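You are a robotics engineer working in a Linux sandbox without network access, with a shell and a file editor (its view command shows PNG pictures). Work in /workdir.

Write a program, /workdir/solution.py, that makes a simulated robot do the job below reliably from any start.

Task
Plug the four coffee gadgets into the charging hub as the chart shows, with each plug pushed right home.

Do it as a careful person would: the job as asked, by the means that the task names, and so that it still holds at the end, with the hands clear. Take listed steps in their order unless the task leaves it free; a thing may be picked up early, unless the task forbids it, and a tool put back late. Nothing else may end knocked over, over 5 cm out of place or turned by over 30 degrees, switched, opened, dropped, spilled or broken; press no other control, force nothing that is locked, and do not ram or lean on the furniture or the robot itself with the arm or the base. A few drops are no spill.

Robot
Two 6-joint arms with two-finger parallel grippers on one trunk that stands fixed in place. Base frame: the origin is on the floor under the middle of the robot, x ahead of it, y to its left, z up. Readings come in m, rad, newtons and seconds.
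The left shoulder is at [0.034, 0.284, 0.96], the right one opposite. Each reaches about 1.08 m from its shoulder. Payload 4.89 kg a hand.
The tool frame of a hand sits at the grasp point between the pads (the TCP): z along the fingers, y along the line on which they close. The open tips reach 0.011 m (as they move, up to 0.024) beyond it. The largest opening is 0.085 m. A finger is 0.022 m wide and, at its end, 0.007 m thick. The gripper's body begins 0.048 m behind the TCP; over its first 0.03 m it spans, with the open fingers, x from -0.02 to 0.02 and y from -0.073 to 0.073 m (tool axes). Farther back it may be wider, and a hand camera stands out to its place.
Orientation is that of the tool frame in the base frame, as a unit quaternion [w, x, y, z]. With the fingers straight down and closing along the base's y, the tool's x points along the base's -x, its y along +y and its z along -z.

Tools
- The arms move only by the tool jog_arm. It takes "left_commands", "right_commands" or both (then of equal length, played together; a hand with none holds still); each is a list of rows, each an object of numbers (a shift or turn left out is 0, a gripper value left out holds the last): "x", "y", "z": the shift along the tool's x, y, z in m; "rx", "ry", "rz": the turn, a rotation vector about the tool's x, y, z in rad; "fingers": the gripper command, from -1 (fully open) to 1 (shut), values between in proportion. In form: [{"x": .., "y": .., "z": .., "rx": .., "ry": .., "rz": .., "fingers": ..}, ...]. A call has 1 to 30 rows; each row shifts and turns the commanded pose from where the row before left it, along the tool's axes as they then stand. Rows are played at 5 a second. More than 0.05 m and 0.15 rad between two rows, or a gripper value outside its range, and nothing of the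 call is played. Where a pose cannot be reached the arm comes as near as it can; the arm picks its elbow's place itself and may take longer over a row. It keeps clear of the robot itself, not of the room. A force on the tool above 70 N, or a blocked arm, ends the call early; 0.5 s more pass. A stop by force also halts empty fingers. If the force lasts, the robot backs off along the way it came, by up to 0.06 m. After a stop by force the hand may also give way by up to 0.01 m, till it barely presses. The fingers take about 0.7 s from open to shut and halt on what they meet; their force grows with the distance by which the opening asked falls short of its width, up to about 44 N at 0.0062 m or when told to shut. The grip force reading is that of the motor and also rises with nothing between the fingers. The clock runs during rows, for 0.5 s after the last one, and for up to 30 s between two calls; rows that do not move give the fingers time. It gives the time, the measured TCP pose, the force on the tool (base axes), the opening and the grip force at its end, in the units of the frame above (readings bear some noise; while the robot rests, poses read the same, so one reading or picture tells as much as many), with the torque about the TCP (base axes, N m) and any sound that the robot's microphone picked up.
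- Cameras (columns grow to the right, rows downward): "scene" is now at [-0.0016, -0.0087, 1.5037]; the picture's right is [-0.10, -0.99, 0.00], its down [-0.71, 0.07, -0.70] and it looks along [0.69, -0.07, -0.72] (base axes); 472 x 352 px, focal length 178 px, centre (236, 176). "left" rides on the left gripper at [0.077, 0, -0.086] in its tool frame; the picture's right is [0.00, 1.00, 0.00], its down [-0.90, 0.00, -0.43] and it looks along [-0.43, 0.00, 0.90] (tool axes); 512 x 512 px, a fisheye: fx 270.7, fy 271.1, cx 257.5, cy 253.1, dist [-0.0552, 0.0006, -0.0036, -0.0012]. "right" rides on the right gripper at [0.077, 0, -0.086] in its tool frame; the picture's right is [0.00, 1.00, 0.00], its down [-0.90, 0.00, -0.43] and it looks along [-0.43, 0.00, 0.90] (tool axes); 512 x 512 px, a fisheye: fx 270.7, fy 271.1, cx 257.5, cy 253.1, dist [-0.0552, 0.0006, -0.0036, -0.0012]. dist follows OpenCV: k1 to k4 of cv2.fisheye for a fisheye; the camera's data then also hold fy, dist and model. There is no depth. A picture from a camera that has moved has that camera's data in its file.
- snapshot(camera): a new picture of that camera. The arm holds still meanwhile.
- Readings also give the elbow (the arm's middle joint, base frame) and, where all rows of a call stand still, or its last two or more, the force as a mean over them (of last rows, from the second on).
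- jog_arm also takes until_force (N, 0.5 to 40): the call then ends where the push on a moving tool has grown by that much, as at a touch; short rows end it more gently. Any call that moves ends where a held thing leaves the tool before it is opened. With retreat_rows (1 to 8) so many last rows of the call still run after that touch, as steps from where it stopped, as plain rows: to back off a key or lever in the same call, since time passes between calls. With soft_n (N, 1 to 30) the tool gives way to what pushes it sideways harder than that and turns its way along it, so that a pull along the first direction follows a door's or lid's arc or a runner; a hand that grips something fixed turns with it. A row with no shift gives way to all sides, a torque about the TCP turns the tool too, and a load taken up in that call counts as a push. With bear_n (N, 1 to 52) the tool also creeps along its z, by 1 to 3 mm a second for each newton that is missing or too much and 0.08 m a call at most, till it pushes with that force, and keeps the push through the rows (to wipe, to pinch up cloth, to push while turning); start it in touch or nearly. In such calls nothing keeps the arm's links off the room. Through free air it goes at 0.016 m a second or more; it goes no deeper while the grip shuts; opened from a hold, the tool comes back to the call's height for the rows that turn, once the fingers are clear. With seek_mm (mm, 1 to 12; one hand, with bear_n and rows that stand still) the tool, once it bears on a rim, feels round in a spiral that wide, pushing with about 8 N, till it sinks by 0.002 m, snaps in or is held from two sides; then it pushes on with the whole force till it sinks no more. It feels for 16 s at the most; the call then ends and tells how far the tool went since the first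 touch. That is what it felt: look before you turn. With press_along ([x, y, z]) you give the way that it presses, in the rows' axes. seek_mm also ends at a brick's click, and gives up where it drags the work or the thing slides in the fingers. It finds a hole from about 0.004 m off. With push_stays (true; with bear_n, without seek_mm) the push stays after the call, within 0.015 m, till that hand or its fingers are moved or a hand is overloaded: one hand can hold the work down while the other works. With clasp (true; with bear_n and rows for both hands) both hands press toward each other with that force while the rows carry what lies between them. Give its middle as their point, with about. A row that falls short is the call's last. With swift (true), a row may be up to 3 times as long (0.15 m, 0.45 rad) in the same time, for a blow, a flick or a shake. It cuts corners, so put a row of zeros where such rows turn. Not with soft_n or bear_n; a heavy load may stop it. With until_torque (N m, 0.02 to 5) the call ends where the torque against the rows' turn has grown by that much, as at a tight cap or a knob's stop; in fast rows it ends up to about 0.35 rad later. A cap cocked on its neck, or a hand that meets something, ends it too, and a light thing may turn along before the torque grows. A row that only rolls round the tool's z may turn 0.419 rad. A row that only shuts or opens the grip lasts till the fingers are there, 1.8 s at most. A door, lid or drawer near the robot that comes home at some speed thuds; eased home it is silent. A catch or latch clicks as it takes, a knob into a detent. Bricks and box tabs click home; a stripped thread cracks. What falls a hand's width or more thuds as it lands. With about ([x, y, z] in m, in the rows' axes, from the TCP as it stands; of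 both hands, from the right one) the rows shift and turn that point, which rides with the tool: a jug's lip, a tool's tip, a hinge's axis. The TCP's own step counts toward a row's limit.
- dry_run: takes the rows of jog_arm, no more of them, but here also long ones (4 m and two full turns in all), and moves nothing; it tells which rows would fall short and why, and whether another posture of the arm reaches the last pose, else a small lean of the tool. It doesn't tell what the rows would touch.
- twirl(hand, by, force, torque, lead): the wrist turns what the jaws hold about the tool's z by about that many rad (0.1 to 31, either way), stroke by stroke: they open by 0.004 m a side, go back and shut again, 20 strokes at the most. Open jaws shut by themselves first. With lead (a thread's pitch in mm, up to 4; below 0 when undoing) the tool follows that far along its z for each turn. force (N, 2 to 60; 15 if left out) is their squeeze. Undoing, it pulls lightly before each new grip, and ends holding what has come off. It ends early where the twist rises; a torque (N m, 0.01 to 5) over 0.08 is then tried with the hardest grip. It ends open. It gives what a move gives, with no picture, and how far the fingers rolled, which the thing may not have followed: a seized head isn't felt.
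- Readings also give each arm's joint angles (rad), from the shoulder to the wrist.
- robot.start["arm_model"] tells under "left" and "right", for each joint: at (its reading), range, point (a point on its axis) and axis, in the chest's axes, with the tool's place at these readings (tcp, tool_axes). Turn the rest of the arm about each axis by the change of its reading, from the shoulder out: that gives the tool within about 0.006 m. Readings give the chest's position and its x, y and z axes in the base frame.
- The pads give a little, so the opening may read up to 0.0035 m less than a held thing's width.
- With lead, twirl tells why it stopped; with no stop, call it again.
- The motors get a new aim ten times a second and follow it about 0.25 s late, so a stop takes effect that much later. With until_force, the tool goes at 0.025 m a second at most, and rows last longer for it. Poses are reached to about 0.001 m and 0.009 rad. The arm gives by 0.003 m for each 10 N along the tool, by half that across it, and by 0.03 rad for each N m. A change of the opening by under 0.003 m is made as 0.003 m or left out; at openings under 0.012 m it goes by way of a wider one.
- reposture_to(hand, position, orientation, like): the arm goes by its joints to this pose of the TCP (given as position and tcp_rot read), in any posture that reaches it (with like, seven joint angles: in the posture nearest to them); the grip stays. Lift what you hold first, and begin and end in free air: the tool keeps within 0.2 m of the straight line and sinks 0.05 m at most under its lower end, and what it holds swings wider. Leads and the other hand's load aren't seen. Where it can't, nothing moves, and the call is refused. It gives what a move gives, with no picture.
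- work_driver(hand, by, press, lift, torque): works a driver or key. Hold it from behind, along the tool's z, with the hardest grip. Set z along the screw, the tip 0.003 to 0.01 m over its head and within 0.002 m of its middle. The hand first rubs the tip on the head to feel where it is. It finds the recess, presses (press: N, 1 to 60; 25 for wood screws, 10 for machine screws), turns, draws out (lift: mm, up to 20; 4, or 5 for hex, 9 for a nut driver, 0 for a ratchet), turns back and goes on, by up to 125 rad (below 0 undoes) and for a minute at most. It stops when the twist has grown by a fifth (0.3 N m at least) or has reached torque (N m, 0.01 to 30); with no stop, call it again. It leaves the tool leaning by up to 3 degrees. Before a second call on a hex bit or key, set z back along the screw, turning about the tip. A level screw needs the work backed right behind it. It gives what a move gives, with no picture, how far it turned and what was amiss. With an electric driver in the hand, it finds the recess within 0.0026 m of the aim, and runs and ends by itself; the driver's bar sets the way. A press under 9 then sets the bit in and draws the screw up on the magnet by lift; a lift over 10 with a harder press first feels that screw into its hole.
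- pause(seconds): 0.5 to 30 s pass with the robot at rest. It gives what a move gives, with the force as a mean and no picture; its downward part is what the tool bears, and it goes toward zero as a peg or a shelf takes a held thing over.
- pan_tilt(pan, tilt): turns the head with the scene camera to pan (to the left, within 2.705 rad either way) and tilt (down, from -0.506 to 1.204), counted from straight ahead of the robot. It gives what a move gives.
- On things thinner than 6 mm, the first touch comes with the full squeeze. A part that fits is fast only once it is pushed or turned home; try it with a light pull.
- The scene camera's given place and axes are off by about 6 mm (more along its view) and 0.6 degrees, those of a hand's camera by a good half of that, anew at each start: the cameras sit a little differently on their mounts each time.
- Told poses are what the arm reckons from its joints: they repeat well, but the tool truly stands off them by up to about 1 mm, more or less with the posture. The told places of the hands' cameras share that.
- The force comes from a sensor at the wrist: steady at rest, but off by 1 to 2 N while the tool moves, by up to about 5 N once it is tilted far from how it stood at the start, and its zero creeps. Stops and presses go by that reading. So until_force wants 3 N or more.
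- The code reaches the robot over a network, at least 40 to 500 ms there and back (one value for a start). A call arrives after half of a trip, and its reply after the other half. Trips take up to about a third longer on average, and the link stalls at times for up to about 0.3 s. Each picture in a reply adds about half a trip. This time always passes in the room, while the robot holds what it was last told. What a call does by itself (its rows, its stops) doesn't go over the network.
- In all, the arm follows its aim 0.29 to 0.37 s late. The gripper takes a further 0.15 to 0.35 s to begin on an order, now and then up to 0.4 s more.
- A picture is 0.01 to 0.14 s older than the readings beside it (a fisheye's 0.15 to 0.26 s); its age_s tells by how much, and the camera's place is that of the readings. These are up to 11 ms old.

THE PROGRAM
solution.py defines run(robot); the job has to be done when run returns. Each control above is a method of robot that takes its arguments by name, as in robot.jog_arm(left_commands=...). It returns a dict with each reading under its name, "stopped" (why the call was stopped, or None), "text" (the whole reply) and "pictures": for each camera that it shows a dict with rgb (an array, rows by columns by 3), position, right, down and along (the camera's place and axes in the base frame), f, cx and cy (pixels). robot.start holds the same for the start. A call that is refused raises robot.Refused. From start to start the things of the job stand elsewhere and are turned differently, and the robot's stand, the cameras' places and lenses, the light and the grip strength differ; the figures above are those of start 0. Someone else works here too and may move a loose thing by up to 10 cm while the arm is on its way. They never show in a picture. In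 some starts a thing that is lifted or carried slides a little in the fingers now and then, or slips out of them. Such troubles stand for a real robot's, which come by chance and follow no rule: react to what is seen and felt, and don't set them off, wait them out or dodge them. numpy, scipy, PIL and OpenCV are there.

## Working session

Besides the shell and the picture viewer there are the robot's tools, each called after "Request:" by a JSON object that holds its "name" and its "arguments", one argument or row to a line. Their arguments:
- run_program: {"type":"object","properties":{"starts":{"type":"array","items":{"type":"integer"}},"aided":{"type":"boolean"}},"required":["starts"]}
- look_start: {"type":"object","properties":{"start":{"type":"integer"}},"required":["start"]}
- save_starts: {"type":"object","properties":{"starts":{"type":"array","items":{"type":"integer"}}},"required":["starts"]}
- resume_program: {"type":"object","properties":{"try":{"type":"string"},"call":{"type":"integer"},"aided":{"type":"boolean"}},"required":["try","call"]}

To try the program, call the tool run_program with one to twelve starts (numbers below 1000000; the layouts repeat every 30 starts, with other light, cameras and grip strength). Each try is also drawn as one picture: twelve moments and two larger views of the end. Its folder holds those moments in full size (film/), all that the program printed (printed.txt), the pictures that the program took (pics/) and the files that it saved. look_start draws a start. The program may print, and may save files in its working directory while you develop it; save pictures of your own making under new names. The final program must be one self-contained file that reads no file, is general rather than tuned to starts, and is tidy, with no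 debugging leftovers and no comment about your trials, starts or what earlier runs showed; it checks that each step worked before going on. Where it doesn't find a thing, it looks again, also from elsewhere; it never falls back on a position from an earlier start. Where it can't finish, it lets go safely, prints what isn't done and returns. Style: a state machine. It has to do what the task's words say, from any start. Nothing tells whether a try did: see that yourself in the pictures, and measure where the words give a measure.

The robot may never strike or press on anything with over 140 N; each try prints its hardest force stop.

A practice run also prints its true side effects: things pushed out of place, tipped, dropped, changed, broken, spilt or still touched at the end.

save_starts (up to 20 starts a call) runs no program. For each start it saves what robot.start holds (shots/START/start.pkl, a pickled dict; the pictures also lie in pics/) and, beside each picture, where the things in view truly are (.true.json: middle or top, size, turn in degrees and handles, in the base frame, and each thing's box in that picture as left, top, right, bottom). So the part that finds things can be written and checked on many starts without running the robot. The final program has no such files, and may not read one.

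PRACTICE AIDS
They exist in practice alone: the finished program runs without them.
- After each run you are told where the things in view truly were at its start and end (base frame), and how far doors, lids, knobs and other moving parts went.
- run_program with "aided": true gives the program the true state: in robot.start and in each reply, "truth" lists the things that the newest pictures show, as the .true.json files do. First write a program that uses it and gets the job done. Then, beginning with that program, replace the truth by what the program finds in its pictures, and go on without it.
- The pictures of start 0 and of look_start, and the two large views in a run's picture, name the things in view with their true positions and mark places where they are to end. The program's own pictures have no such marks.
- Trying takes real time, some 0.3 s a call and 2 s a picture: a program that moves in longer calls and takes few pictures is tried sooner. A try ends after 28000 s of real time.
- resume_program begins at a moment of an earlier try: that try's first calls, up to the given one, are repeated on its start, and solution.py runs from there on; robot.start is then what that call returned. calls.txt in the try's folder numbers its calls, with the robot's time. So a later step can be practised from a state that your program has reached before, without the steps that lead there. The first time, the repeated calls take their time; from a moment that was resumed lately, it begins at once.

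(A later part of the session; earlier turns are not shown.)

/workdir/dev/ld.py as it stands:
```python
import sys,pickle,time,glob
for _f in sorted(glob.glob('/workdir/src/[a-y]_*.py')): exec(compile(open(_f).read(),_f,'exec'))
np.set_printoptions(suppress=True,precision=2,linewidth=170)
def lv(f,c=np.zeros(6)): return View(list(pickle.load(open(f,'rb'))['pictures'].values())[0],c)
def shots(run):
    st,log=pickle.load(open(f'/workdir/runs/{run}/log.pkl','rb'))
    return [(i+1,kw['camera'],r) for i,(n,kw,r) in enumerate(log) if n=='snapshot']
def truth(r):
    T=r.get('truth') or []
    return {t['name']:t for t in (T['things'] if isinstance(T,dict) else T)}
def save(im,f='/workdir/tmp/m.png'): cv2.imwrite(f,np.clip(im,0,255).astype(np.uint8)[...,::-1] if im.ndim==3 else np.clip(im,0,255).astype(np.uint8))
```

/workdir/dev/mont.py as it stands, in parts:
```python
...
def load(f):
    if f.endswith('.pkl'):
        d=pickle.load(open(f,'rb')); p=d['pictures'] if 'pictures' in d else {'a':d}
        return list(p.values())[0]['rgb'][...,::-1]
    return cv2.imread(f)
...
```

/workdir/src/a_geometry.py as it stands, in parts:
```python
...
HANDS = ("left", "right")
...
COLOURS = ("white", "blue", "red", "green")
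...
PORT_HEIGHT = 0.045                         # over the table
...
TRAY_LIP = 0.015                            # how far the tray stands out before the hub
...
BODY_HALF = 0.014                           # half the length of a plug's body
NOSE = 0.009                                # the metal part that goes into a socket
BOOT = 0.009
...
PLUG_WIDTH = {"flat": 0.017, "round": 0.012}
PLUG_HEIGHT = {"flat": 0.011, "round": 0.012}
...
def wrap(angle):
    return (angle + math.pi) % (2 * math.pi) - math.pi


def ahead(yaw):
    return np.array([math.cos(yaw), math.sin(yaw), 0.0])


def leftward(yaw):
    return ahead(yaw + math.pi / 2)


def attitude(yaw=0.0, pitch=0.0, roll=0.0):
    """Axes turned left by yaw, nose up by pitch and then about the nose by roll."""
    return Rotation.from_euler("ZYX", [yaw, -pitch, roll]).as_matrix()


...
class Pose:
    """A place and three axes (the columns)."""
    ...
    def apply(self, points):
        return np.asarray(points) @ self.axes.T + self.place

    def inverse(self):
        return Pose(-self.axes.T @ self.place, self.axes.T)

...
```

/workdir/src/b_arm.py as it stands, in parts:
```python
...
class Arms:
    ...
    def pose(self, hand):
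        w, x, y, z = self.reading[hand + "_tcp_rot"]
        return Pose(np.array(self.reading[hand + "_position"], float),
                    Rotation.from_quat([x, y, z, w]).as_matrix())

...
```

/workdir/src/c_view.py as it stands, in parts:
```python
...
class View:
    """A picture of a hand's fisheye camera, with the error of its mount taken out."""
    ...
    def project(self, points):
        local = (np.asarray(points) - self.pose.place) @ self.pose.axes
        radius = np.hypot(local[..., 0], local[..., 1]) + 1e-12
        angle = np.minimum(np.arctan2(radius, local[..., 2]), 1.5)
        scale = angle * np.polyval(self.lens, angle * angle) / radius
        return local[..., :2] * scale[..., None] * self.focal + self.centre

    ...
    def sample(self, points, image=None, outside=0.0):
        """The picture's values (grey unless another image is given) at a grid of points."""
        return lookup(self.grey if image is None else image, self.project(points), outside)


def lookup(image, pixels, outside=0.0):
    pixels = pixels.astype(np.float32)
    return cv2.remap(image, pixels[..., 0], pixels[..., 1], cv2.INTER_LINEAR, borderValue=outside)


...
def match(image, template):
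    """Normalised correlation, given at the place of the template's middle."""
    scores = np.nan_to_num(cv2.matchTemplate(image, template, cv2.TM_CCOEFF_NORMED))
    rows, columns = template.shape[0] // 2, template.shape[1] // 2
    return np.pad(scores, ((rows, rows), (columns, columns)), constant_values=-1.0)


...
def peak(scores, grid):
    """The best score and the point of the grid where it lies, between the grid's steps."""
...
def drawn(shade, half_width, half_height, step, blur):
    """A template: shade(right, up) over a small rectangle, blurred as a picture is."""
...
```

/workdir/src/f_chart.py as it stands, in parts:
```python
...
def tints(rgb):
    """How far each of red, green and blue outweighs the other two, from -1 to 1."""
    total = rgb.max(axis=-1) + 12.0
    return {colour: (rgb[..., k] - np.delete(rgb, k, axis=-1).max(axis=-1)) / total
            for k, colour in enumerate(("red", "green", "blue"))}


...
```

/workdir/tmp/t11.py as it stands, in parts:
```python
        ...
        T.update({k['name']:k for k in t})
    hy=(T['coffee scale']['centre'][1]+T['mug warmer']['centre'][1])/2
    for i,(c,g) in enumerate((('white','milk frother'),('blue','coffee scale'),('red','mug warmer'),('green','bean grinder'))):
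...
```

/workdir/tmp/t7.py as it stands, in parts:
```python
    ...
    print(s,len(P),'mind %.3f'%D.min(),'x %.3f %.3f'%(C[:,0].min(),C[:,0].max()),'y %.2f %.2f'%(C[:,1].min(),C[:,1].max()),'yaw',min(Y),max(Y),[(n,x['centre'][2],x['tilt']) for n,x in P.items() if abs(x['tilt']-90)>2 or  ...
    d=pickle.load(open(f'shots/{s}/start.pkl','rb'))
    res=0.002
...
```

```bash
cd /workdir && sed -i "s/    hy=(T\['coffee/    if not all(g in T for g in ('coffee scale','mug warmer','milk frother','bean grinder')): continue\n    hy=(T['coffee/" tmp/t11.py && python3 tmp/t11.py
```

```text
('white', 'flat') 9 
 min [ 0.722 -0.131 -0.646  0.05   0.034  0.091  0.006] 
 max [0.819 0.035 0.454 0.225 0.235 0.18  0.12 ]
('white', 'round') 9 
 min [ 0.732 -0.224 -0.646 -0.017  0.108  0.203 -0.19 ] 
 max [ 0.806 -0.046  0.471  0.203  0.274  0.223 -0.047]
('blue', 'flat') 9 
 min [ 0.709  0.27  -0.576  0.256 -0.125  0.067  0.034] 
 max [0.808 0.425 0.384 0.351 0.044 0.164 0.141]
('blue', 'round') 9 
 min [ 0.715  0.197 -0.576  0.225 -0.061  0.153 -0.081] 
 max [0.81  0.341 0.384 0.352 0.078 0.213 0.05 ]
('red', 'flat') 9 
 min [ 0.675 -0.336 -0.733 -0.063  0.213  0.04   0.061] 
 max [ 0.817 -0.166  0.209  0.152  0.368  0.145  0.16 ]
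('red', 'round') 9 
 min [ 0.661 -0.401 -0.646 -0.086  0.245 -0.075  0.149] 
 max [ 0.809 -0.246  0.209  0.122  0.406  0.056  0.211]
('green', 'flat') 9 
 min [ 0.757  0.08  -0.489  0.195 -0.027  0.013  0.086] 
 max [0.821 0.205 0.209 0.247 0.152 0.125 0.176]
('green', 'round') 8 
 min [ 0.756  0.    -0.471  0.149  0.043 -0.181  0.198] 
 max [ 0.813  0.131  0.209  0.245  0.188 -0.033  0.224]
0.3 [[0.27, 0.34, 0.4, 0.41, 0.37, 0.3, 0.25], [0.14, 0.2, 0.26, 0.28, 0.24, 0.18, 0.12]]
0.1 [[0.22, 0.29, 0.34, 0.33, 0.28, 0.21, 0.17], [0.1, 0.17, 0.21, 0.21, 0.16, 0.1, 0.05]]
-0.1 [[0.13, 0.19, 0.22, 0.2, 0.14, 0.08, -1.0], [0.02, 0.08, 0.12, 0.1, 0.05, -0.02, -0.05]]
-0.2 [[0.06, 0.13, 0.15, 0.12, 0.06, 0.0, -1.0], [-0.04, 0.03, 0.05, 0.03, -0.02, -0.09, -1.0]]
-0.3 [[-0.0, 0.06, 0.07, 0.04, -0.02, -0.08, -1.0], [-0.1, -0.04, -0.01, -0.04, -0.1, -0.16, -1.0]]
```

```bash
cd /workdir && cat > src/g_plugs.py <<'E'


# ---------------------------------------------------------------- the plugs

class TableMap:
    """The table before the tray from above, in steps of 1 mm, and where each lead's colour shows."""

    def __init__(self, view, hub, middle, half_size):
        self.table = hub.place[2] - PORT_HEIGHT
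        x, y = np.meshgrid(*(np.arange(-half, half, 0.001) for half in half_size))
        self.grid = np.dstack([middle[0] + x, middle[1] + y, np.full_like(x, self.table + 0.008)])
        self.before_tray = hub.inverse().apply(self.grid)[..., 0] < -TRAY_LIP
        rgb = view.sample(self.grid, view.rgb)
        seen = self.before_tray & (rgb.max(axis=2) > 12)
        bare = np.median(rgb[seen], axis=0) + 1.0 if seen.any() else np.ones(3)
        rgb = rgb * bare.mean() / bare
        self.shows = {colour: np.clip((tint - 0.1) / 0.25, 0, 1) for colour, tint in tints(rgb).items()}
        pale = np.where(seen, rgb.min(axis=2), bare.mean())
        around = cv2.medianBlur(np.clip(pale, 0, 255).astype(np.uint8), 51)
        self.shows["white"] = np.clip((pale / (around + 8.0) - 1.15) / 0.6, 0, 1)
        self.shows = {colour: (show * seen).astype(np.float32) for colour, show in self.shows.items()}

    def at(self, image, points):
        return lookup(image, (points - self.grid[0, 0])[..., :2] / 0.001)

    def find_plugs(self, colour, kind):
        """Each place that looks like such a plug, as (likeness, pose)."""
        show = self.shows[colour]
        bulk = cv2.GaussianBlur(show, (0, 0), 5.0)
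        tops = (bulk > 0.5) & (bulk == cv2.dilate(bulk, np.ones((19, 19), np.uint8)))
        template = drawn(plug_shade(kind, colour), 0.032, 0.015, 0.001, 0.001)
        forward, left = np.meshgrid(np.arange(-0.046, 0.0465, 0.001), np.arange(0.022, -0.0225, -0.001))
        found = []
        for middle in self.grid[tops][np.argsort(-bulk[tops])[:8]]:
            trials = []
            for yaw in np.arange(-math.pi, math.pi, math.pi / 30):
                grid = middle + forward[..., None] * ahead(yaw) + left[..., None] * leftward(yaw)
                trials.append(peak(match(self.at(show, grid), template), grid) + (yaw,))
            likeness, place, yaw = max(trials, key=lambda trial: trial[0])
            place[2] = self.table + PLUG_HEIGHT[kind] / 2
            found.append((likeness, Pose(place, attitude(yaw))))
        return found


def plug_shade(kind, colour):
    def shade(forward, left):
        body = (np.abs(forward) < BODY_HALF + 0.0005) & (np.abs(left) < PLUG_WIDTH[kind] / 2 + 0.001)
        tail = (forward < 0) & (np.abs(left) < 0.004) & (forward > -BODY_HALF - BOOT - 0.006)
        nose = (forward > 0) & (forward < BODY_HALF + NOSE) & (np.abs(left) < PLUG_WIDTH[kind] / 2 - 0.003)
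        return np.select([body | tail, nose], [1.0, 0.6 if colour == "white" else 0.0])
    return shade


def body_edges(kind, eye):
    """The edges of a plug's body that an eye sees, as pairs of points in the plug's frame."""
    half = np.array([PLUG_WIDTH[kind], PLUG_HEIGHT[kind]]) / 2
    corners = [(1, 1), (-1, 1), (-1, -1), (1, -1)] if kind == "flat" else [
        (1, 0.414), (0.414, 1), (-0.414, 1), (-1, 0.414), (-1, -0.414), (-0.414, -1), (0.414, -1), (1, -0.414)]
    outline = np.array(corners) * half
    following = np.roll(outline, -1, axis=0)
    outward = (following - outline) @ [[0, -1], [1, 0]]
    faces_eye = ((eye[1:] - outline) * outward).sum(axis=1) > 0
    edges = [(np.r_[-BODY_HALF, corner], np.r_[BODY_HALF, corner])
             for corner in outline[faces_eye != np.roll(faces_eye, 1)]]
    for end in (-BODY_HALF, BODY_HALF):
        visible = faces_eye | (eye[0] / end > 1)
        edges += [(np.r_[end, a], np.r_[end, b]) for a, b in zip(outline[visible], following[visible])]
    return np.array(edges)


def edge_strength(view, edges, places, axes):
    """How sharply the picture changes across the edges, for each of many poses."""
    ends = view.project(np.einsum("nij,ekj->neki", axes, edges) + places[:, None, None])
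    along = ends[:, :, 1] - ends[:, :, 0]
    length = np.linalg.norm(along, axis=-1)
    across = 0.7 * along[..., None, ::-1] * [1, -1] / (length[..., None, None] + 1e-9)
    points = ends[:, :, :1] + np.linspace(0.1, 0.9, 9)[:, None] * along[:, :, None]
    first, second = (lookup(view.rgb, (points + side * across).reshape(len(places), -1, 2)) for side in (1, -1))
    change = np.linalg.norm((first - second).reshape(*points.shape[:3], 3).mean(axis=2), axis=-1)
    weight = length.mean(axis=0)
    return np.log(change + 8.0) @ weight / weight.sum()


def fit_plug(views, kind, guess, spread):
    """The plug's pose near a guess, and how distinct its edges are there.

    spread gives how far the guess may be off along and about each of the plug's axes.
    """
    edges = [body_edges(kind, guess.inverse().apply(view.pose.place)) for view in views]
    random = np.random.default_rng(0)
    mean, scatter = np.zeros(6), np.eye(6)
    for _ in range(16):
        trials = random.multivariate_normal(mean, scatter, 600)
        places = guess.apply((trials * spread)[:, :3])
        axes = guess.axes @ Rotation.from_rotvec((trials * spread)[:, 3:]).as_matrix()
        strength = np.mean([edge_strength(*pair, places, axes) for pair in zip(views, edges)], axis=0)
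        best = np.argsort(0.01 * (trials ** 2).sum(axis=1) - strength)[:40]
        mean = trials[best].mean(axis=0)
        scatter = 0.7 * np.cov(trials[best].T) + 0.3 * scatter
    change = mean * spread
    return guess @ Pose(change[:3], Rotation.from_rotvec(change[3:]).as_matrix()), float(strength[best].mean())
E
cat > tmp/t12.py <<'E'
exec(open('/workdir/dev/ld.py').read())
ims=[]
for s in (19,23,11,8):
    run=f'012_start{s}'; S=shots(run); cal=pickle.load(open(f'runs/{run}/cal.pkl','rb'))
    for h,k in (('left',17),('right',34)):
        hub=Pose(cal[h][1],attitude(cal[h][2])); v=View(S[k][2]['pictures'][h],cal[h][0]); T=truth(S[k][2])
        t=time.time(); M=TableMap(v,hub,(0.70,v.pose.place[1]),(0.17,0.33))
        ims.append(np.dstack([np.maximum(M.shows[c],M.shows['white']) for c in ('red','green','blue')])[::-1,::-1].transpose(1,0,2)*255)
        for c in COLOURS:
            for kind in ('flat','round'):
                F=sorted(M.find_plugs(c,kind),key=lambda f:-f[0]); p=T.get(f'{kind} {c} plug')
                if not p or not F: continue
                e=lambda P:np.r_[(P.place-p['centre'])*1e3,math.degrees(wrap(P.heading-math.radians(p['yaw']+90)))].round(1)
                P,st=fit_plug([v],kind,F[0][1],np.array([.002,.002,.0002,.02,.02,.1]))
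                print(s,h[0],c,kind,round(p['centre'][1]-v.pose.place[1],2),[round(f[0],2) for f in F[:4]],e(F[0][1]),e(P),round(st,1))
print(time.time()-t)
save(cv2.resize(np.vstack([np.hstack(ims[i:i+2]) for i in (0,2,4,6)]),None,fx=.7,fy=.7))
E
python3 tmp/t12.py
```

```text
19 l white flat -0.22 [0.93, 0.81] [-0.6 -0.   0.6 -3. ] [ 0.1 -0.   0.6 -3.1] 4.5
19 l white round -0.29 [0.93, 0.84] [ 0.9  0.4  1.1 -5. ] [ 0.5  0.1  1.1 -3.5] 4.6
19 l blue flat 0.17 [0.95, 0.85] [ 0.9 -1.6  1.6  1. ] [ 1.2 -0.3  1.6 -1.2] 3.6
19 l blue round 0.09 [0.97, 0.81] [ 1.4 -0.3  1.1  1. ] [ 1.2 -0.   1.1 -0.3] 3.5
19 l green flat -0.09 [0.96, 0.88] [ 0.3 -0.   1.6 -2. ] [ 0.8  0.   1.6 -1.1] 3.5
19 l green round -0.17 [0.95, 0.86] [-0.3  1.   1.1  0. ] [ 0.3  0.3  1.1 -0.1] 3.3
19 r white flat 0.18 [0.91, 0.79] [-0.1 -1.4 -0.5  3. ] [-0.1 -0.6 -0.5  0.8] 4.8
19 r white round 0.12 [0.94, 0.76] [ 0.4 -1.9  0.   1. ] [ 0.2 -1.3  0.  -0.2] 4.8
19 r red flat -0.06 [0.93, 0.89, 0.55, 0.54] [ 0.8 -1.2  0.5  4. ] [ 0.6 -1.9  0.5  0.7] 3.8
19 r red round -0.14 [0.92, 0.8, 0.66, 0.64] [ 1.3 -0.4  0.  -2. ] [ 0.1 -1.4  0.  -1.9] 3.5
19 r green flat 0.31 [0.91, 0.89] [ 0.1 -4.3  0.5  4. ] [ 0.4 -2.9  0.6 -1.8] 3.4
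19 r green round 0.24 [0.96, 0.77] [ 1.  -2.8  0.   0. ] [-0.1 -1.3  0.1  2.3] 3.4
23 l white flat -0.18 [0.94, 0.81] [-0.8 -0.6  1.  -3. ] [-0.3 -0.4  1.  -3.2] 4.6
23 l white round -0.25 [0.94, 0.85] [ 0.6 -0.5  0.5 -3. ] [ 0.3 -1.2  0.5  1.3] 4.8
23 l blue flat 0.08 [0.97, 0.81] [-0.3 -1.1  1.   2. ] [ 0.3 -0.5  1.   0.7] 3.9
23 l blue round 0.01 [0.95, 0.87] [ 0.4 -0.2  0.5  1. ] [-0.6 -0.8  0.5  0. ] 3.8
23 l red flat -0.43 [0.6] [-105.1  109.4    1.    29. ] [-109.9  111.3    1.    25.4] 3.0
23 l red round -0.51 [0.74] [-73.7 181.9   0.5  29. ] [-78.4 180.    0.5  29.1] 3.4
23 l green flat -0.05 [0.96, 0.84] [-0.4 -0.5  1.   3. ] [-0.2 -1.3  1.  -0.1] 3.7
23 l green round -0.13 [0.95, 0.91] [ 1.2 -0.8  0.5 -3. ] [-1.2 -1.6  0.5  7.8] 3.6
23 r white flat 0.22 [0.87, 0.83, 0.46] [-0.5  2.2  0.5  3. ] [0.2 3.5 0.5 1.1] 4.8
23 r white round 0.15 [0.94, 0.73, 0.56] [ 0.4  1.1 -0.   3. ] [ 0.2  1.9 -0.   0.9] 4.7
23 r red flat -0.04 [0.95, 0.88, 0.57, 0.55] [ 1.3  0.5  0.5 -1. ] [1.2 0.4 0.5 0.4] 4.1
23 r red round -0.11 [0.93, 0.82, 0.68, 0.67] [ 3.1  1.1 -0.  -1. ] [ 2.5 -0.  -0.  -0.2] 3.8
23 r green flat 0.34 [0.94] [-21.3 -75.3   0.5  -3. ] [-21.4 -78.4   0.4  -1.9] 3.7
23 r green round 0.27 [0.91] [-0.2  1.4 -0.  -3. ] [ 1.   3.5  0.  -0.6] 3.7
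11 l white flat -0.25 [0.9, 0.7, 0.55] [-0.7  1.4  0.2 -5. ] [-0.6  1.6  0.2 -1.3] 4.6
11 l white round -0.33 [0.77, 0.74, 0.71] [-24.2  78.8  -0.3   1. ] [-22.9  74.4  -0.3   0.2] 4.6
11 l blue flat 0.1 [0.95, 0.85] [-1.7  0.7 -0.8  5. ] [-1.   1.6 -0.9  1.2] 3.7
11 l blue round 0.03 [0.97, 0.83] [-0.6  0.7 -0.3 -1. ] [-0.4  1.3 -0.4  0.3] 3.8
11 l green flat -0.08 [0.96, 0.89] [-1.   1.9  0.2  3. ] [-0.4  0.6  0.1 -1.1] 3.3
11 l green round -0.16 [0.96, 0.87] [-0.4  2.2 -0.3 -3. ] [-1.4  1.  -0.3 -5.9] 3.3
11 r white flat 0.16 [0.95, 0.78] [ 1.3 -2.1  0.5  1. ] [ 1.  -1.5  0.4 -0.7] 4.8
11 r white round 0.08 [0.94, 0.8] [ 1.2 -2.  -0.   1. ] [ 0.8 -1.9 -0.1 -0.4] 4.7
11 r red flat -0.07 [0.94, 0.9, 0.54, 0.53] [ 0.6 -0.9  0.5 -1. ] [ 0.7 -1.   0.5 -0.8] 3.9
11 r red round -0.15 [0.91, 0.79, 0.69, 0.67] [ 0.4 -0.5 -0.  -1. ] [ 0.5 -1.2 -0.1  4.2] 3.7
11 r green flat 0.33 [0.93, 0.9] [ -2.1 -84.    0.5  -3. ] [ -1.7 -86.4   0.4  -0. ] 3.2
11 r green round 0.25 [0.93, 0.89] [ 0.8 -4.2 -0.  -3. ] [ 1.6 -2.1 -0.  -0.2] 3.7
8 l white flat -0.21 [0.93, 0.9] [ 0.3 -1.7  1.8 -5. ] [ 0.2 -1.4  1.8 -1.4] 4.4
8 l white round -0.29 [0.92, 0.79] [-0.2 -0.8  1.3 -5. ] [-0.5 -2.2  1.3  3. ] 4.3
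8 l blue flat 0.12 [0.95, 0.84] [-0.3 -2.4  1.8  4. ] [ 0.2 -1.4  1.7 -0.7] 3.7
8 l blue round 0.02 [0.95, 0.82] [-0.2 -1.4  1.3  0. ] [ 0.4 -1.6  1.2  0.1] 3.8
8 l green flat -0.07 [0.97, 0.87] [-0.  -0.7  1.8  3. ] [ 0.7 -1.9  1.8  0.6] 3.5
8 l green round -0.15 [0.96, 0.88] [0.5 0.5 0.3 1. ] [ 0.8 -1.4  0.3  3.5] 3.3
8 r white flat 0.19 [0.87, 0.8] [-0.3 -0.2 -0.1  1. ] [-0.4  1.  -0.1 -0.9] 4.8
8 r white round 0.11 [0.93, 0.73] [-0.5  0.4 -0.6  1. ] [-1.3  1.1 -0.6  0.1] 4.6
8 r red flat -0.03 [0.94, 0.88, 0.56, 0.49] [-0.2  1.1 -0.1 -2. ] [-0.4  1.1 -0.1 -0.7] 3.8
8 r red round -0.11 [0.93, 0.8, 0.66, 0.59] [ 1.   1.3 -0.6 -2. ] [ 0.1  0.2 -0.6  0.8] 3.6
8 r green flat 0.33 [0.94, 0.88] [  3.7 -80.1  -0.1  -9. ] [  4.  -82.9  -0.1  -8.7] 3.3
8 r green round 0.25 [0.92, 0.85] [-0.3 -0.2 -1.6 -5. ] [-0.2  1.6 -1.6 -2.6] 3.7
1.0718042850494385
```

View /workdir/tmp/m.png

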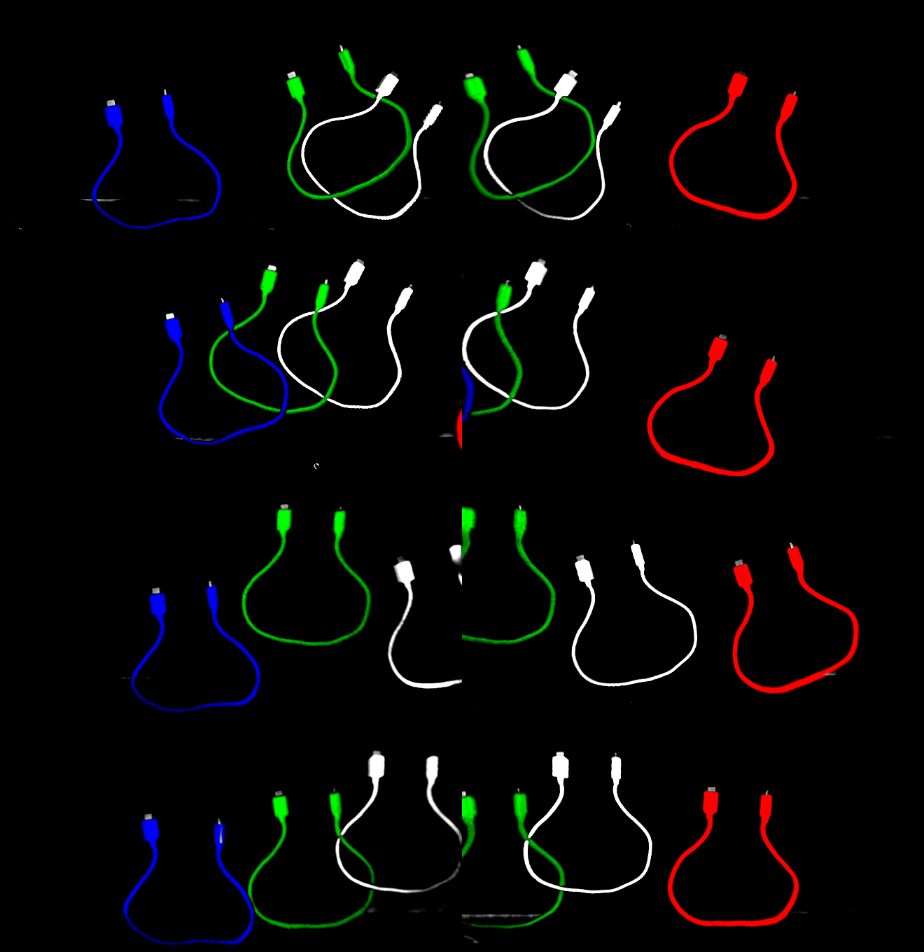

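```bash
cd /workdir && for r in 009_start0 010_start0 011_start0; do echo == $r; cut -c1-170 runs/$r/printed.txt | head -45; done; tail -45 runs/010_start0/solution.py
```

```text
== 009_start0
above [0.7605, -0.2007, 0.775] F [-1.7, -2.2, 1.4] M [0.27, -0.16, 0.11] w 0.0168 0.1 {}
touch [0.7606, -0.2007, 0.7666] F [-2.1, -2.0, 2.9] M [0.23, -0.21, 0.11] w 0.0168 0.1 {'stopped': "stopped in row 13 (right hand): the force on the tool changed by as mu
rest [0.7606, -0.2007, 0.7666] F [-1.8, -2.0, 2.1] M [0.24, -0.18, 0.1] w 0.0168 0.0 {}
up [0.7605, -0.2007, 0.7966] F [-0.9, -1.6, 0.6] M [0.21, -0.1, 0.06] w 0.0168 0.2 {}
at plug [0.7387, -0.2868, 0.767] F [-1.7, -1.2, 1.8] M [0.15, -0.15, 0.06] w 0.0347 0.2 {}
shut [0.7388, -0.2868, 0.767] F [-2.0, -1.4, 2.1] M [0.17, -0.18, 0.07] w 0.0171 43.7 {}
tip [-0.02304299  0.          0.03116899]
lift [0.7386, -0.2867, 0.8167] F [-1.7, -2.0, 1.2] M [0.26, -0.17, 0.09] w 0.0171 43.4 {}
front [0.8124, -0.0234, 0.8068] F [-2.2, -1.9, 1.5] M [0.23, -0.23, 0.1] w 0.0168 43.8 {}
near [0.8289, -0.0223, 0.8069] F [-2.0, -2.1, 1.1] M [0.26, -0.21, 0.11] w 0.0168 43.6 {}
aim [ 0.83216633 -0.02281533  0.80657791]
in 0 [0.8304, -0.0224, 0.8072] F [-1.9, -1.8, 1.2] M [0.21, -0.2, 0.09] w 0.0168 44.1 {}
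in 1 [0.8323, -0.0223, 0.8071] F [-1.4, -1.7, 0.8] M [0.2, -0.15, 0.09] w 0.0168 43.8 {}
in 2 [0.833, -0.0224, 0.8063] F [-2.8, -2.3, -0.9] M [0.29, -0.14, 0.12] w 0.0168 43.9 {}
in 3 [0.8337, -0.0226, 0.8065] F [-5.1, -1.6, -0.1] M [0.23, 0.06, 0.09] w 0.0168 44.1 {}
in 4 [0.8349, -0.022, 0.8065] F [-7.2, -1.6, 0.5] M [0.2, -0.03, 0.08] w 0.0168 44.3 {}
in 5 [0.8355, -0.022, 0.8067] F [-10.5, -2.5, 0.8] M [0.24, 0.05, 0.09] w 0.0168 43.8 {}
in 6 [0.8369, -0.0218, 0.8067] F [-12.5, -2.5, 0.7] M [0.23, -0.02, 0.08] w 0.0168 43.5 {}
in 7 [0.8374, -0.0218, 0.8067] F [-14.2, -3.1, 1.2] M [0.24, 0.03, 0.07] w 0.0168 43.7 {}
in 8 [0.8379, -0.0219, 0.8066] F [-16.9, -3.4, 1.6] M [0.26, 0.04, 0.06] w 0.0168 43.9 {}
in 9 [0.8414, -0.0216, 0.8067] F [-10.9, -2.1, -0.3] M [0.27, -0.03, 0.12] w 0.0168 43.6 {'heard': 'snap'}
in 10 [0.8421, -0.0217, 0.8065] F [-13.9, -3.1, 0.7] M [0.22, -0.02, 0.11] w 0.0168 43.8 {}
angles: [0.351, 0.997, 0.0, 1.075, 2.395, 1.688, 0.335]
right_elbow: [0.3929, -0.291, 1.191]
right joints allow a turn about the tool's z of: [2.618, -3.316]
chest position: [-0.0001, 0.0001, 0.96]
chest axes: [[1.0, 0.0, 0.0003], [0.0, 1.0, 0.0], [-0.0003, 0.0, 1.0]]
head pan, tilt: [-0.103, 0.799]
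back [0.8419, -0.0218, 0.8062] F [0.9, 0.5, -1.7] M [0.31, -0.2, 0.2] w 0.0168 44.0 {}
open [0.8419, -0.0218, 0.8063] F [-1.9, -2.1, 0.9] M [0.28, -0.23, 0.12] w 0.0297 0.2 {}
{'name': 'flat red plug', 'centre': [0.851, -0.022, 0.785], 'size': [0.017, 0.011, 0.046], 'yaw': -90.0, 'tilt': 90, 'foot_top_z': [0.779, 0.791]}
{'name': 'round red plug', 'centre': [0.752, -0.343, 0.746], 'size': [0.012, 0.012, 0.046], 'yaw': -166.0, 'tilt': 90, 'foot_top_z': [0.74, 0.752]}
== 010_start0
at plug [0.7489, -0.3345, 0.767] F [-0.8, -0.6, 1.4] M [0.14, -0.08, 0.04] w 0.0347 0.1 {}
shut [0.7489, -0.3345, 0.7672] F [-0.8, -0.6, 1.6] M [0.12, -0.08, 0.03] w 0.0119 43.8 {}
tip [-0.02332049  0.          0.03163467]
lift [0.7503, -0.3347, 0.8169] F [-0.2, -0.6, 0.4] M [0.09, -0.02, 0.0] w 0.0119 43.6 {}
front [0.8053, -0.2067, 0.8043] F [-2.0, -2.2, 0.8] M [0.28, -0.22, 0.1] w 0.0119 44.0 {}
near [0.8222, -0.2049, 0.8059] F [-2.1, -1.9, 0.9] M [0.25, -0.25, 0.09] w 0.0119 44.0 {}
aim [ 0.8254257  -0.20488481  0.8050202 ]
in 0 [0.8249, -0.2048, 0.8055] F [-2.0, -2.1, 1.8] M [0.26, -0.18, 0.1] w 0.0119 44.6 {}
in 1 [0.827, -0.2051, 0.8056] F [-2.0, -2.1, 1.5] M [0.27, -0.2, 0.1] w 0.0119 44.1 {}
in 2 [0.8288, -0.2043, 0.8053] F [-2.3, -2.0, 0.4] M [0.23, -0.23, 0.09] w 0.0119 44.4 {}
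in 3 [0.8299, -0.2045, 0.8054] F [-4.7, -2.1, 1.3] M [0.32, -0.15, 0.14] w 0.0119 43.6 {}
in 4 [0.8319, -0.204, 0.8053] F [-4.4, -1.4, 1.1] M [0.26, -0.16, 0.13] w 0.0119 43.7 {}
in 5 [0.833, -0.204, 0.8054] F [-7.9, -1.6, 1.1] M [0.26, -0.06, 0.13] w 0.0119 43.1 {}
in 6 [0.8351, -0.2032, 0.8054] F [-8.7, -0.5, 0.9] M [0.34, 0.01, 0.18] w 0.0119 43.7 {}
in 7 [0.8365, -0.2023, 0.8055] F [-11.1, 0.5, 1.3] M [0.32, -0.01, 0.2] w 0.0119 43.6 {}
in 8 [0.8391, -0.2027, 0.8051] F [-8.6, 0.2, 1.2] M [0.25, -0.19, 0.1] w 0.0119 44.2 {}
in 9 [0.8393, -0.2026, 0.8053] F [-15.9, -1.5, 3.1] M [0.22, -0.12, 0.09] w 0.0119 43.9 {}
in 10 [0.8397, -0.2026, 0.8055] F [-21.5, -1.5, 3.7] M [0.19, 0.04, 0.08] w 0.0119 43.8 {}
in 11 [0.8422, -0.2025, 0.8052] F [-18.1, -1.1, 2.7] M [0.56, 0.26, 0.24] w 0.0119 44.0 {}
in 12 [0.8439, -0.2025, 0.8049] F [-19.1, -1.5, 1.3] M [0.2, 0.01, 0.04] w 0.0119 43.4 {'heard': 'snap'}
open [0.8439, -0.2025, 0.8049] F [-2.5, -1.2, 1.2] M [0.15, -0.3, 0.05] w 0.0304 0.0 {}
== 011_start0
(0, 0, 0, 0, 0) start [-3.4 -0.2  0.4] end [3.9 0.2 0.1] F [2.4 0.8 0. ] None
(0, 1, 0, 0, 0) start [-3.5  0.   0.3] end [ 2.8  0.3 -0.5] F [-1.5 -0.5 -2.7] None
(0, -1, 0, 0, 0) start [-3.5 -0.1  0.1] end [ 0.1 -0.2  0.1] F [ 0.6  0.4 -0.2] None
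(0, 1.5, 0, 0, 0) start [-3.3 -0.1  0. ] end [ 2.6  0.1 -1.1] F [-1.4  0.1 -5.4] None
(0, -1.5, 0, 0, 0) start [-2.9 -0.2  0.3] end [-0.1  0.2  0.5] F [0.1 0.3 0.1] None
(0, 2, 0, 0, 0) start [-2.4 -0.3  0.6] end [ 0.7 -0.6  0.4] F [-0.1  0.  -0.5] None
(0, -2, 0, 0, 0) start [-3.2  0.  -0.5] end [0.6 0.1 0.8] F [ 0.3 -0.5  1.6] None
(0, 3, 0, 0, 0) start [-3.1 -0.1  0.1] end [ 0.7 -0.1 -0.1] F [ 0.   1.  -0.2] None
(0, -3, 0, 0, 0) start [-2.8  0.5  0. ] end [0.9 0.1 0. ] F [ 0.2  0.9 -0.7] None
(1.5, 0, 0, 0, 0) start [-3.   0.1  0.6] end [ 1.3 -0.4 -0.7] F [-1.2 -0.6 -3.4] None
(-1.5, 0, 0, 0, 0) start [-3.2  0.  -0.2] end [ 0.9  0.1 -0.5] F [-0.4 -0.3 -0.5] None
(2.5, 0, 0, 0, 0) start [-3.3  0.1  0.5] end [ 0.7 -0.2  0.2] F [-0.3 -0.2 -0.5] None
(-2.5, 0, 0, 0, 0) start [-3.   0.   0.1] end [0.7 0.  0. ] F [-0.2  0.3 -0.5] None
(0, 0, 4, 0, 0) start [-2.7 -0.2  0.2] end [ 3.7  0.7 -0.6] F [-0.3 -0.3 -2.4] None
(0, 0, 8, 0, 0) start [-3.2 -0.3  0.1] end [ 2.9  0.7 -0.8] F [-1.1  0.1 -1.9] None
(0, 0, 0, 4, 0) start [-2.7  0.2 -0.5] end [ 4.1  0.6 -0.7] F [ 1.8  0.  -0.4] None
(0, 0, 0, -4, 0) start [-3.7 -0.5  0.2] end [ 2.9  0.5 -0.7] F [-1.  -0.4 -1.2] None
(0, 0, 0, 8, 0) start [-3.5 -0.2 -0.1] end [ 3.   0.2 -0.6] F [-0.2 -0.5 -3. ] None
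(0, 0, 0, 0, 5) start [-2.6  0.8 -1.1] end [ 3.   0.6 -0.4] F [-1.   0.6 -1. ] None
(0, 0, 0, 0, 10) start [-3.3 -0.8 -0.2] end [ 1.9 -0.2 -0.7] F [-1.3  2.4 -0.4] None
(0, 0, 0, 0, 0) start [-2.6  0.1 -0.2] end [ 3.4  0.1 -0.7] F [ 1.5  1.2 -1. ] None
before [0.8302, -0.0204, 0.8092] F [-1.8, -2.8, 0.8] M [0.36, -0.22, 0.13] w 0.0168 43.7 {}
seek [0.8438, -0.0218, 0.8082] F [-3.7, -2.5, 2.4] M [0.26, -0.15, 0.08] w 0.0168 43.9 {'stopped': 'stopped in row 10 (right hand): it sank and bears again, or is held fr
h: 0.0851
left_finger_force: 0.0
left_joint angles: [-0.326, -0.166, 0.0, 2.063, 2.18, 1.477, -0.312]
left_elbow: [-0.0039, 0.3911, 1.3792]
right_position: [0.8438, -0.0218, 0.8082]
right_tcp_rot: [0.132, 0.001, 0.991, -0.004]
right_ft_force: [-3.7, -2.5, 2.4]
right_mean force: [-9.98, -2.59, 1.71]
right_moment: [0.26, -0.15, 0.08]
right_width: 0.0168
right_finger_force: 43.9
right_joint angles: [0.344, 1.016, 0.0, 0.995, 2.258, 1.667, 0.335]
right_elbow: [0.3979, -0.292, 1.1838]
right joints allow a turn about the tool's z of: [2.618, -3.316]
the right tool went since the first touch: [0.0107, -0.0014, -0.0013]
chest position: [0.0001, 0.0001, 0.96]
chest axes: [[1.0, 0.0, 0.0001], [0.0, 1.0, 0.0], [-0.0001, 0.0, 1.0]]
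head pan, tilt: [-0.103, 0.799]
heard: snap
stopped in row 10 (right hand): it sank and bears again, or is held from two sides; the commanded pose is now the measured one
after [0.8437, -0.0218, 0.8081] F [-2.7, -2.4, 3.0] M [0.27, -0.23, 0.09] w 0.0168 44.2 {}
class B2(Bot):
    def go(s, h, p, R, step=0.04, fingers=None, **kw):
        p0, R0 = s.pose(h)
        rows = s.rows(p0, R0, np.array(p, float), R, step=step, fingers=fingers)
        if not kw: rows += [dict(x=0.0)] * 2
        for i in range(0, len(rows), 30):
            s.last = s.r.jog_arm(**{h + '_commands': rows[i:i + 30]}, **kw)
        return s.last
    def rel(s, h, d, n=1, still=0, **kw):
        p, R = s.pose(h); d = R.T @ np.array(d) / n
        s.last = s.r.jog_arm(**{h + '_commands': [dict(x=float(d[0]), y=float(d[1]), z=float(d[2]))] * n + [dict(x=0.0)] * still}, **kw)
        return s.last
    def grip(s, h, w):
        s.last = s.r.jog_arm(**{h + '_commands': [dict(fingers=fing(w))]})
    def show(s, h, tag):
        L = s.last; extra = {k: v for k, v in L.items() if not k.startswith(('left_', 'right_', 'chest', 'head', 'right joints', 'left joints')) and not k.startswith('stopped in') and k not in ('text', 'time', 'truth', 'pictures', 'arm_model') and v is not None}
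        print(tag, L[h + '_position'], 'F', L[h + '_ft_force'], 'M', L[h + '_moment'], 'w', L[h + '_width'], L[h + '_finger_force'], extra)
    def truth(s, name, h='scene'):
        r = s.r.snapshot(camera=h)
        T = r['truth']['things'] if isinstance(r['truth'], dict) else r['truth']
        for t in T:
            if t['name'] == name: return t

def run(robot):
    b = B2(robot); h='right'; L = 0.35
    p, R = b.pose(h); b.go(h, [0.78, -0.05, 0.9], R)
    a = np.radians(-76); u = np.array([np.cos(a), np.sin(a), 0]); R = tool_rot(a, L)
    c = np.array([0.752, -0.3438, 0.7455]); g = c - 0.0094 * u; g[2] = 0.7672
    b.go(h, g + [0, 0, 0.1], R, fingers=fing(0.035)); b.snap(h, 'g0'); b.go(h, g, R, step=0.02); b.show(h, 'at plug')
    b.grip(h, 0); b.show(h, 'shut'); b.snap(h, 'g1')
    gp, gR = b.pose(h)
    tip = gR.T @ (c + 0.023 * u - gp); tip[1] = 0; print('tip', tip)
    b.go(h, g + [0, 0, 0.05], R); b.show(h, 'lift')
    a = np.radians(4); u = np.array([np.cos(a), np.sin(a), 0])
    R = tool_rot(a, L); port = np.array([0.8581, -0.2026, 0.7833])
    b.go(h, port - R @ tip - 0.05 * u + [0, 0, 0.02], R); b.snap(h, 'g2')
    b.go(h, port - R @ tip - 0.02 * u, R); b.snap(h, 'g3'); b.show(h, 'front')
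    b.go(h, port - R @ tip - 0.003 * u, R); b.snap(h, 'g4'); b.show(h, 'near'); print('aim', port - R @ tip)
    for i in range(18):
        b.rel(h, 0.002 * u, 1, 2); b.show(h, f'in {i}')
        if b.last.get('heard'): break
    b.snap(h, 'g5')
    b.grip(h, 0.03); b.show(h, 'open')
    b.rel(h, [-0.01, 0, 0.04], 2, 2); b.snap(h, 'g6')
    b.rel(h, [-0.1, 0, 0.1], 4, 2); b.snap(h, 'g7')
```

```bash
cd /workdir && cat > tmp/t13.py <<'E'
exec(open('/workdir/dev/ld.py').read())
import json
# crossings in the start pictures of the hand cameras
ims=[]
for s in range(30):
    st=pickle.load(open(f'shots/{s}/start.pkl','rb'))
    x,y=np.meshgrid(np.arange(0.86,0.50,-0.0015),np.arange(0.42,-0.42,-0.0015),indexing='ij')
    g=np.dstack([x,y,0*x+0.745])
    a=[View(st['pictures'][h],np.zeros(6)) for h in HANDS]
    im=np.where((y>0)[...,None],a[0].sample(g,a[0].rgb),a[1].sample(g,a[1].rgb))
    im=np.ascontiguousarray(im*min(2.0,90/np.median(im))); cv2.putText(im,str(s),(5,20),0,.7,(255,255,0),2)
    ims.append(im)
save(np.vstack([np.hstack(ims[i:i+3]) for i in range(0,15,3)]))
E
python3 tmp/t13.py
```

```text
(no output)
```

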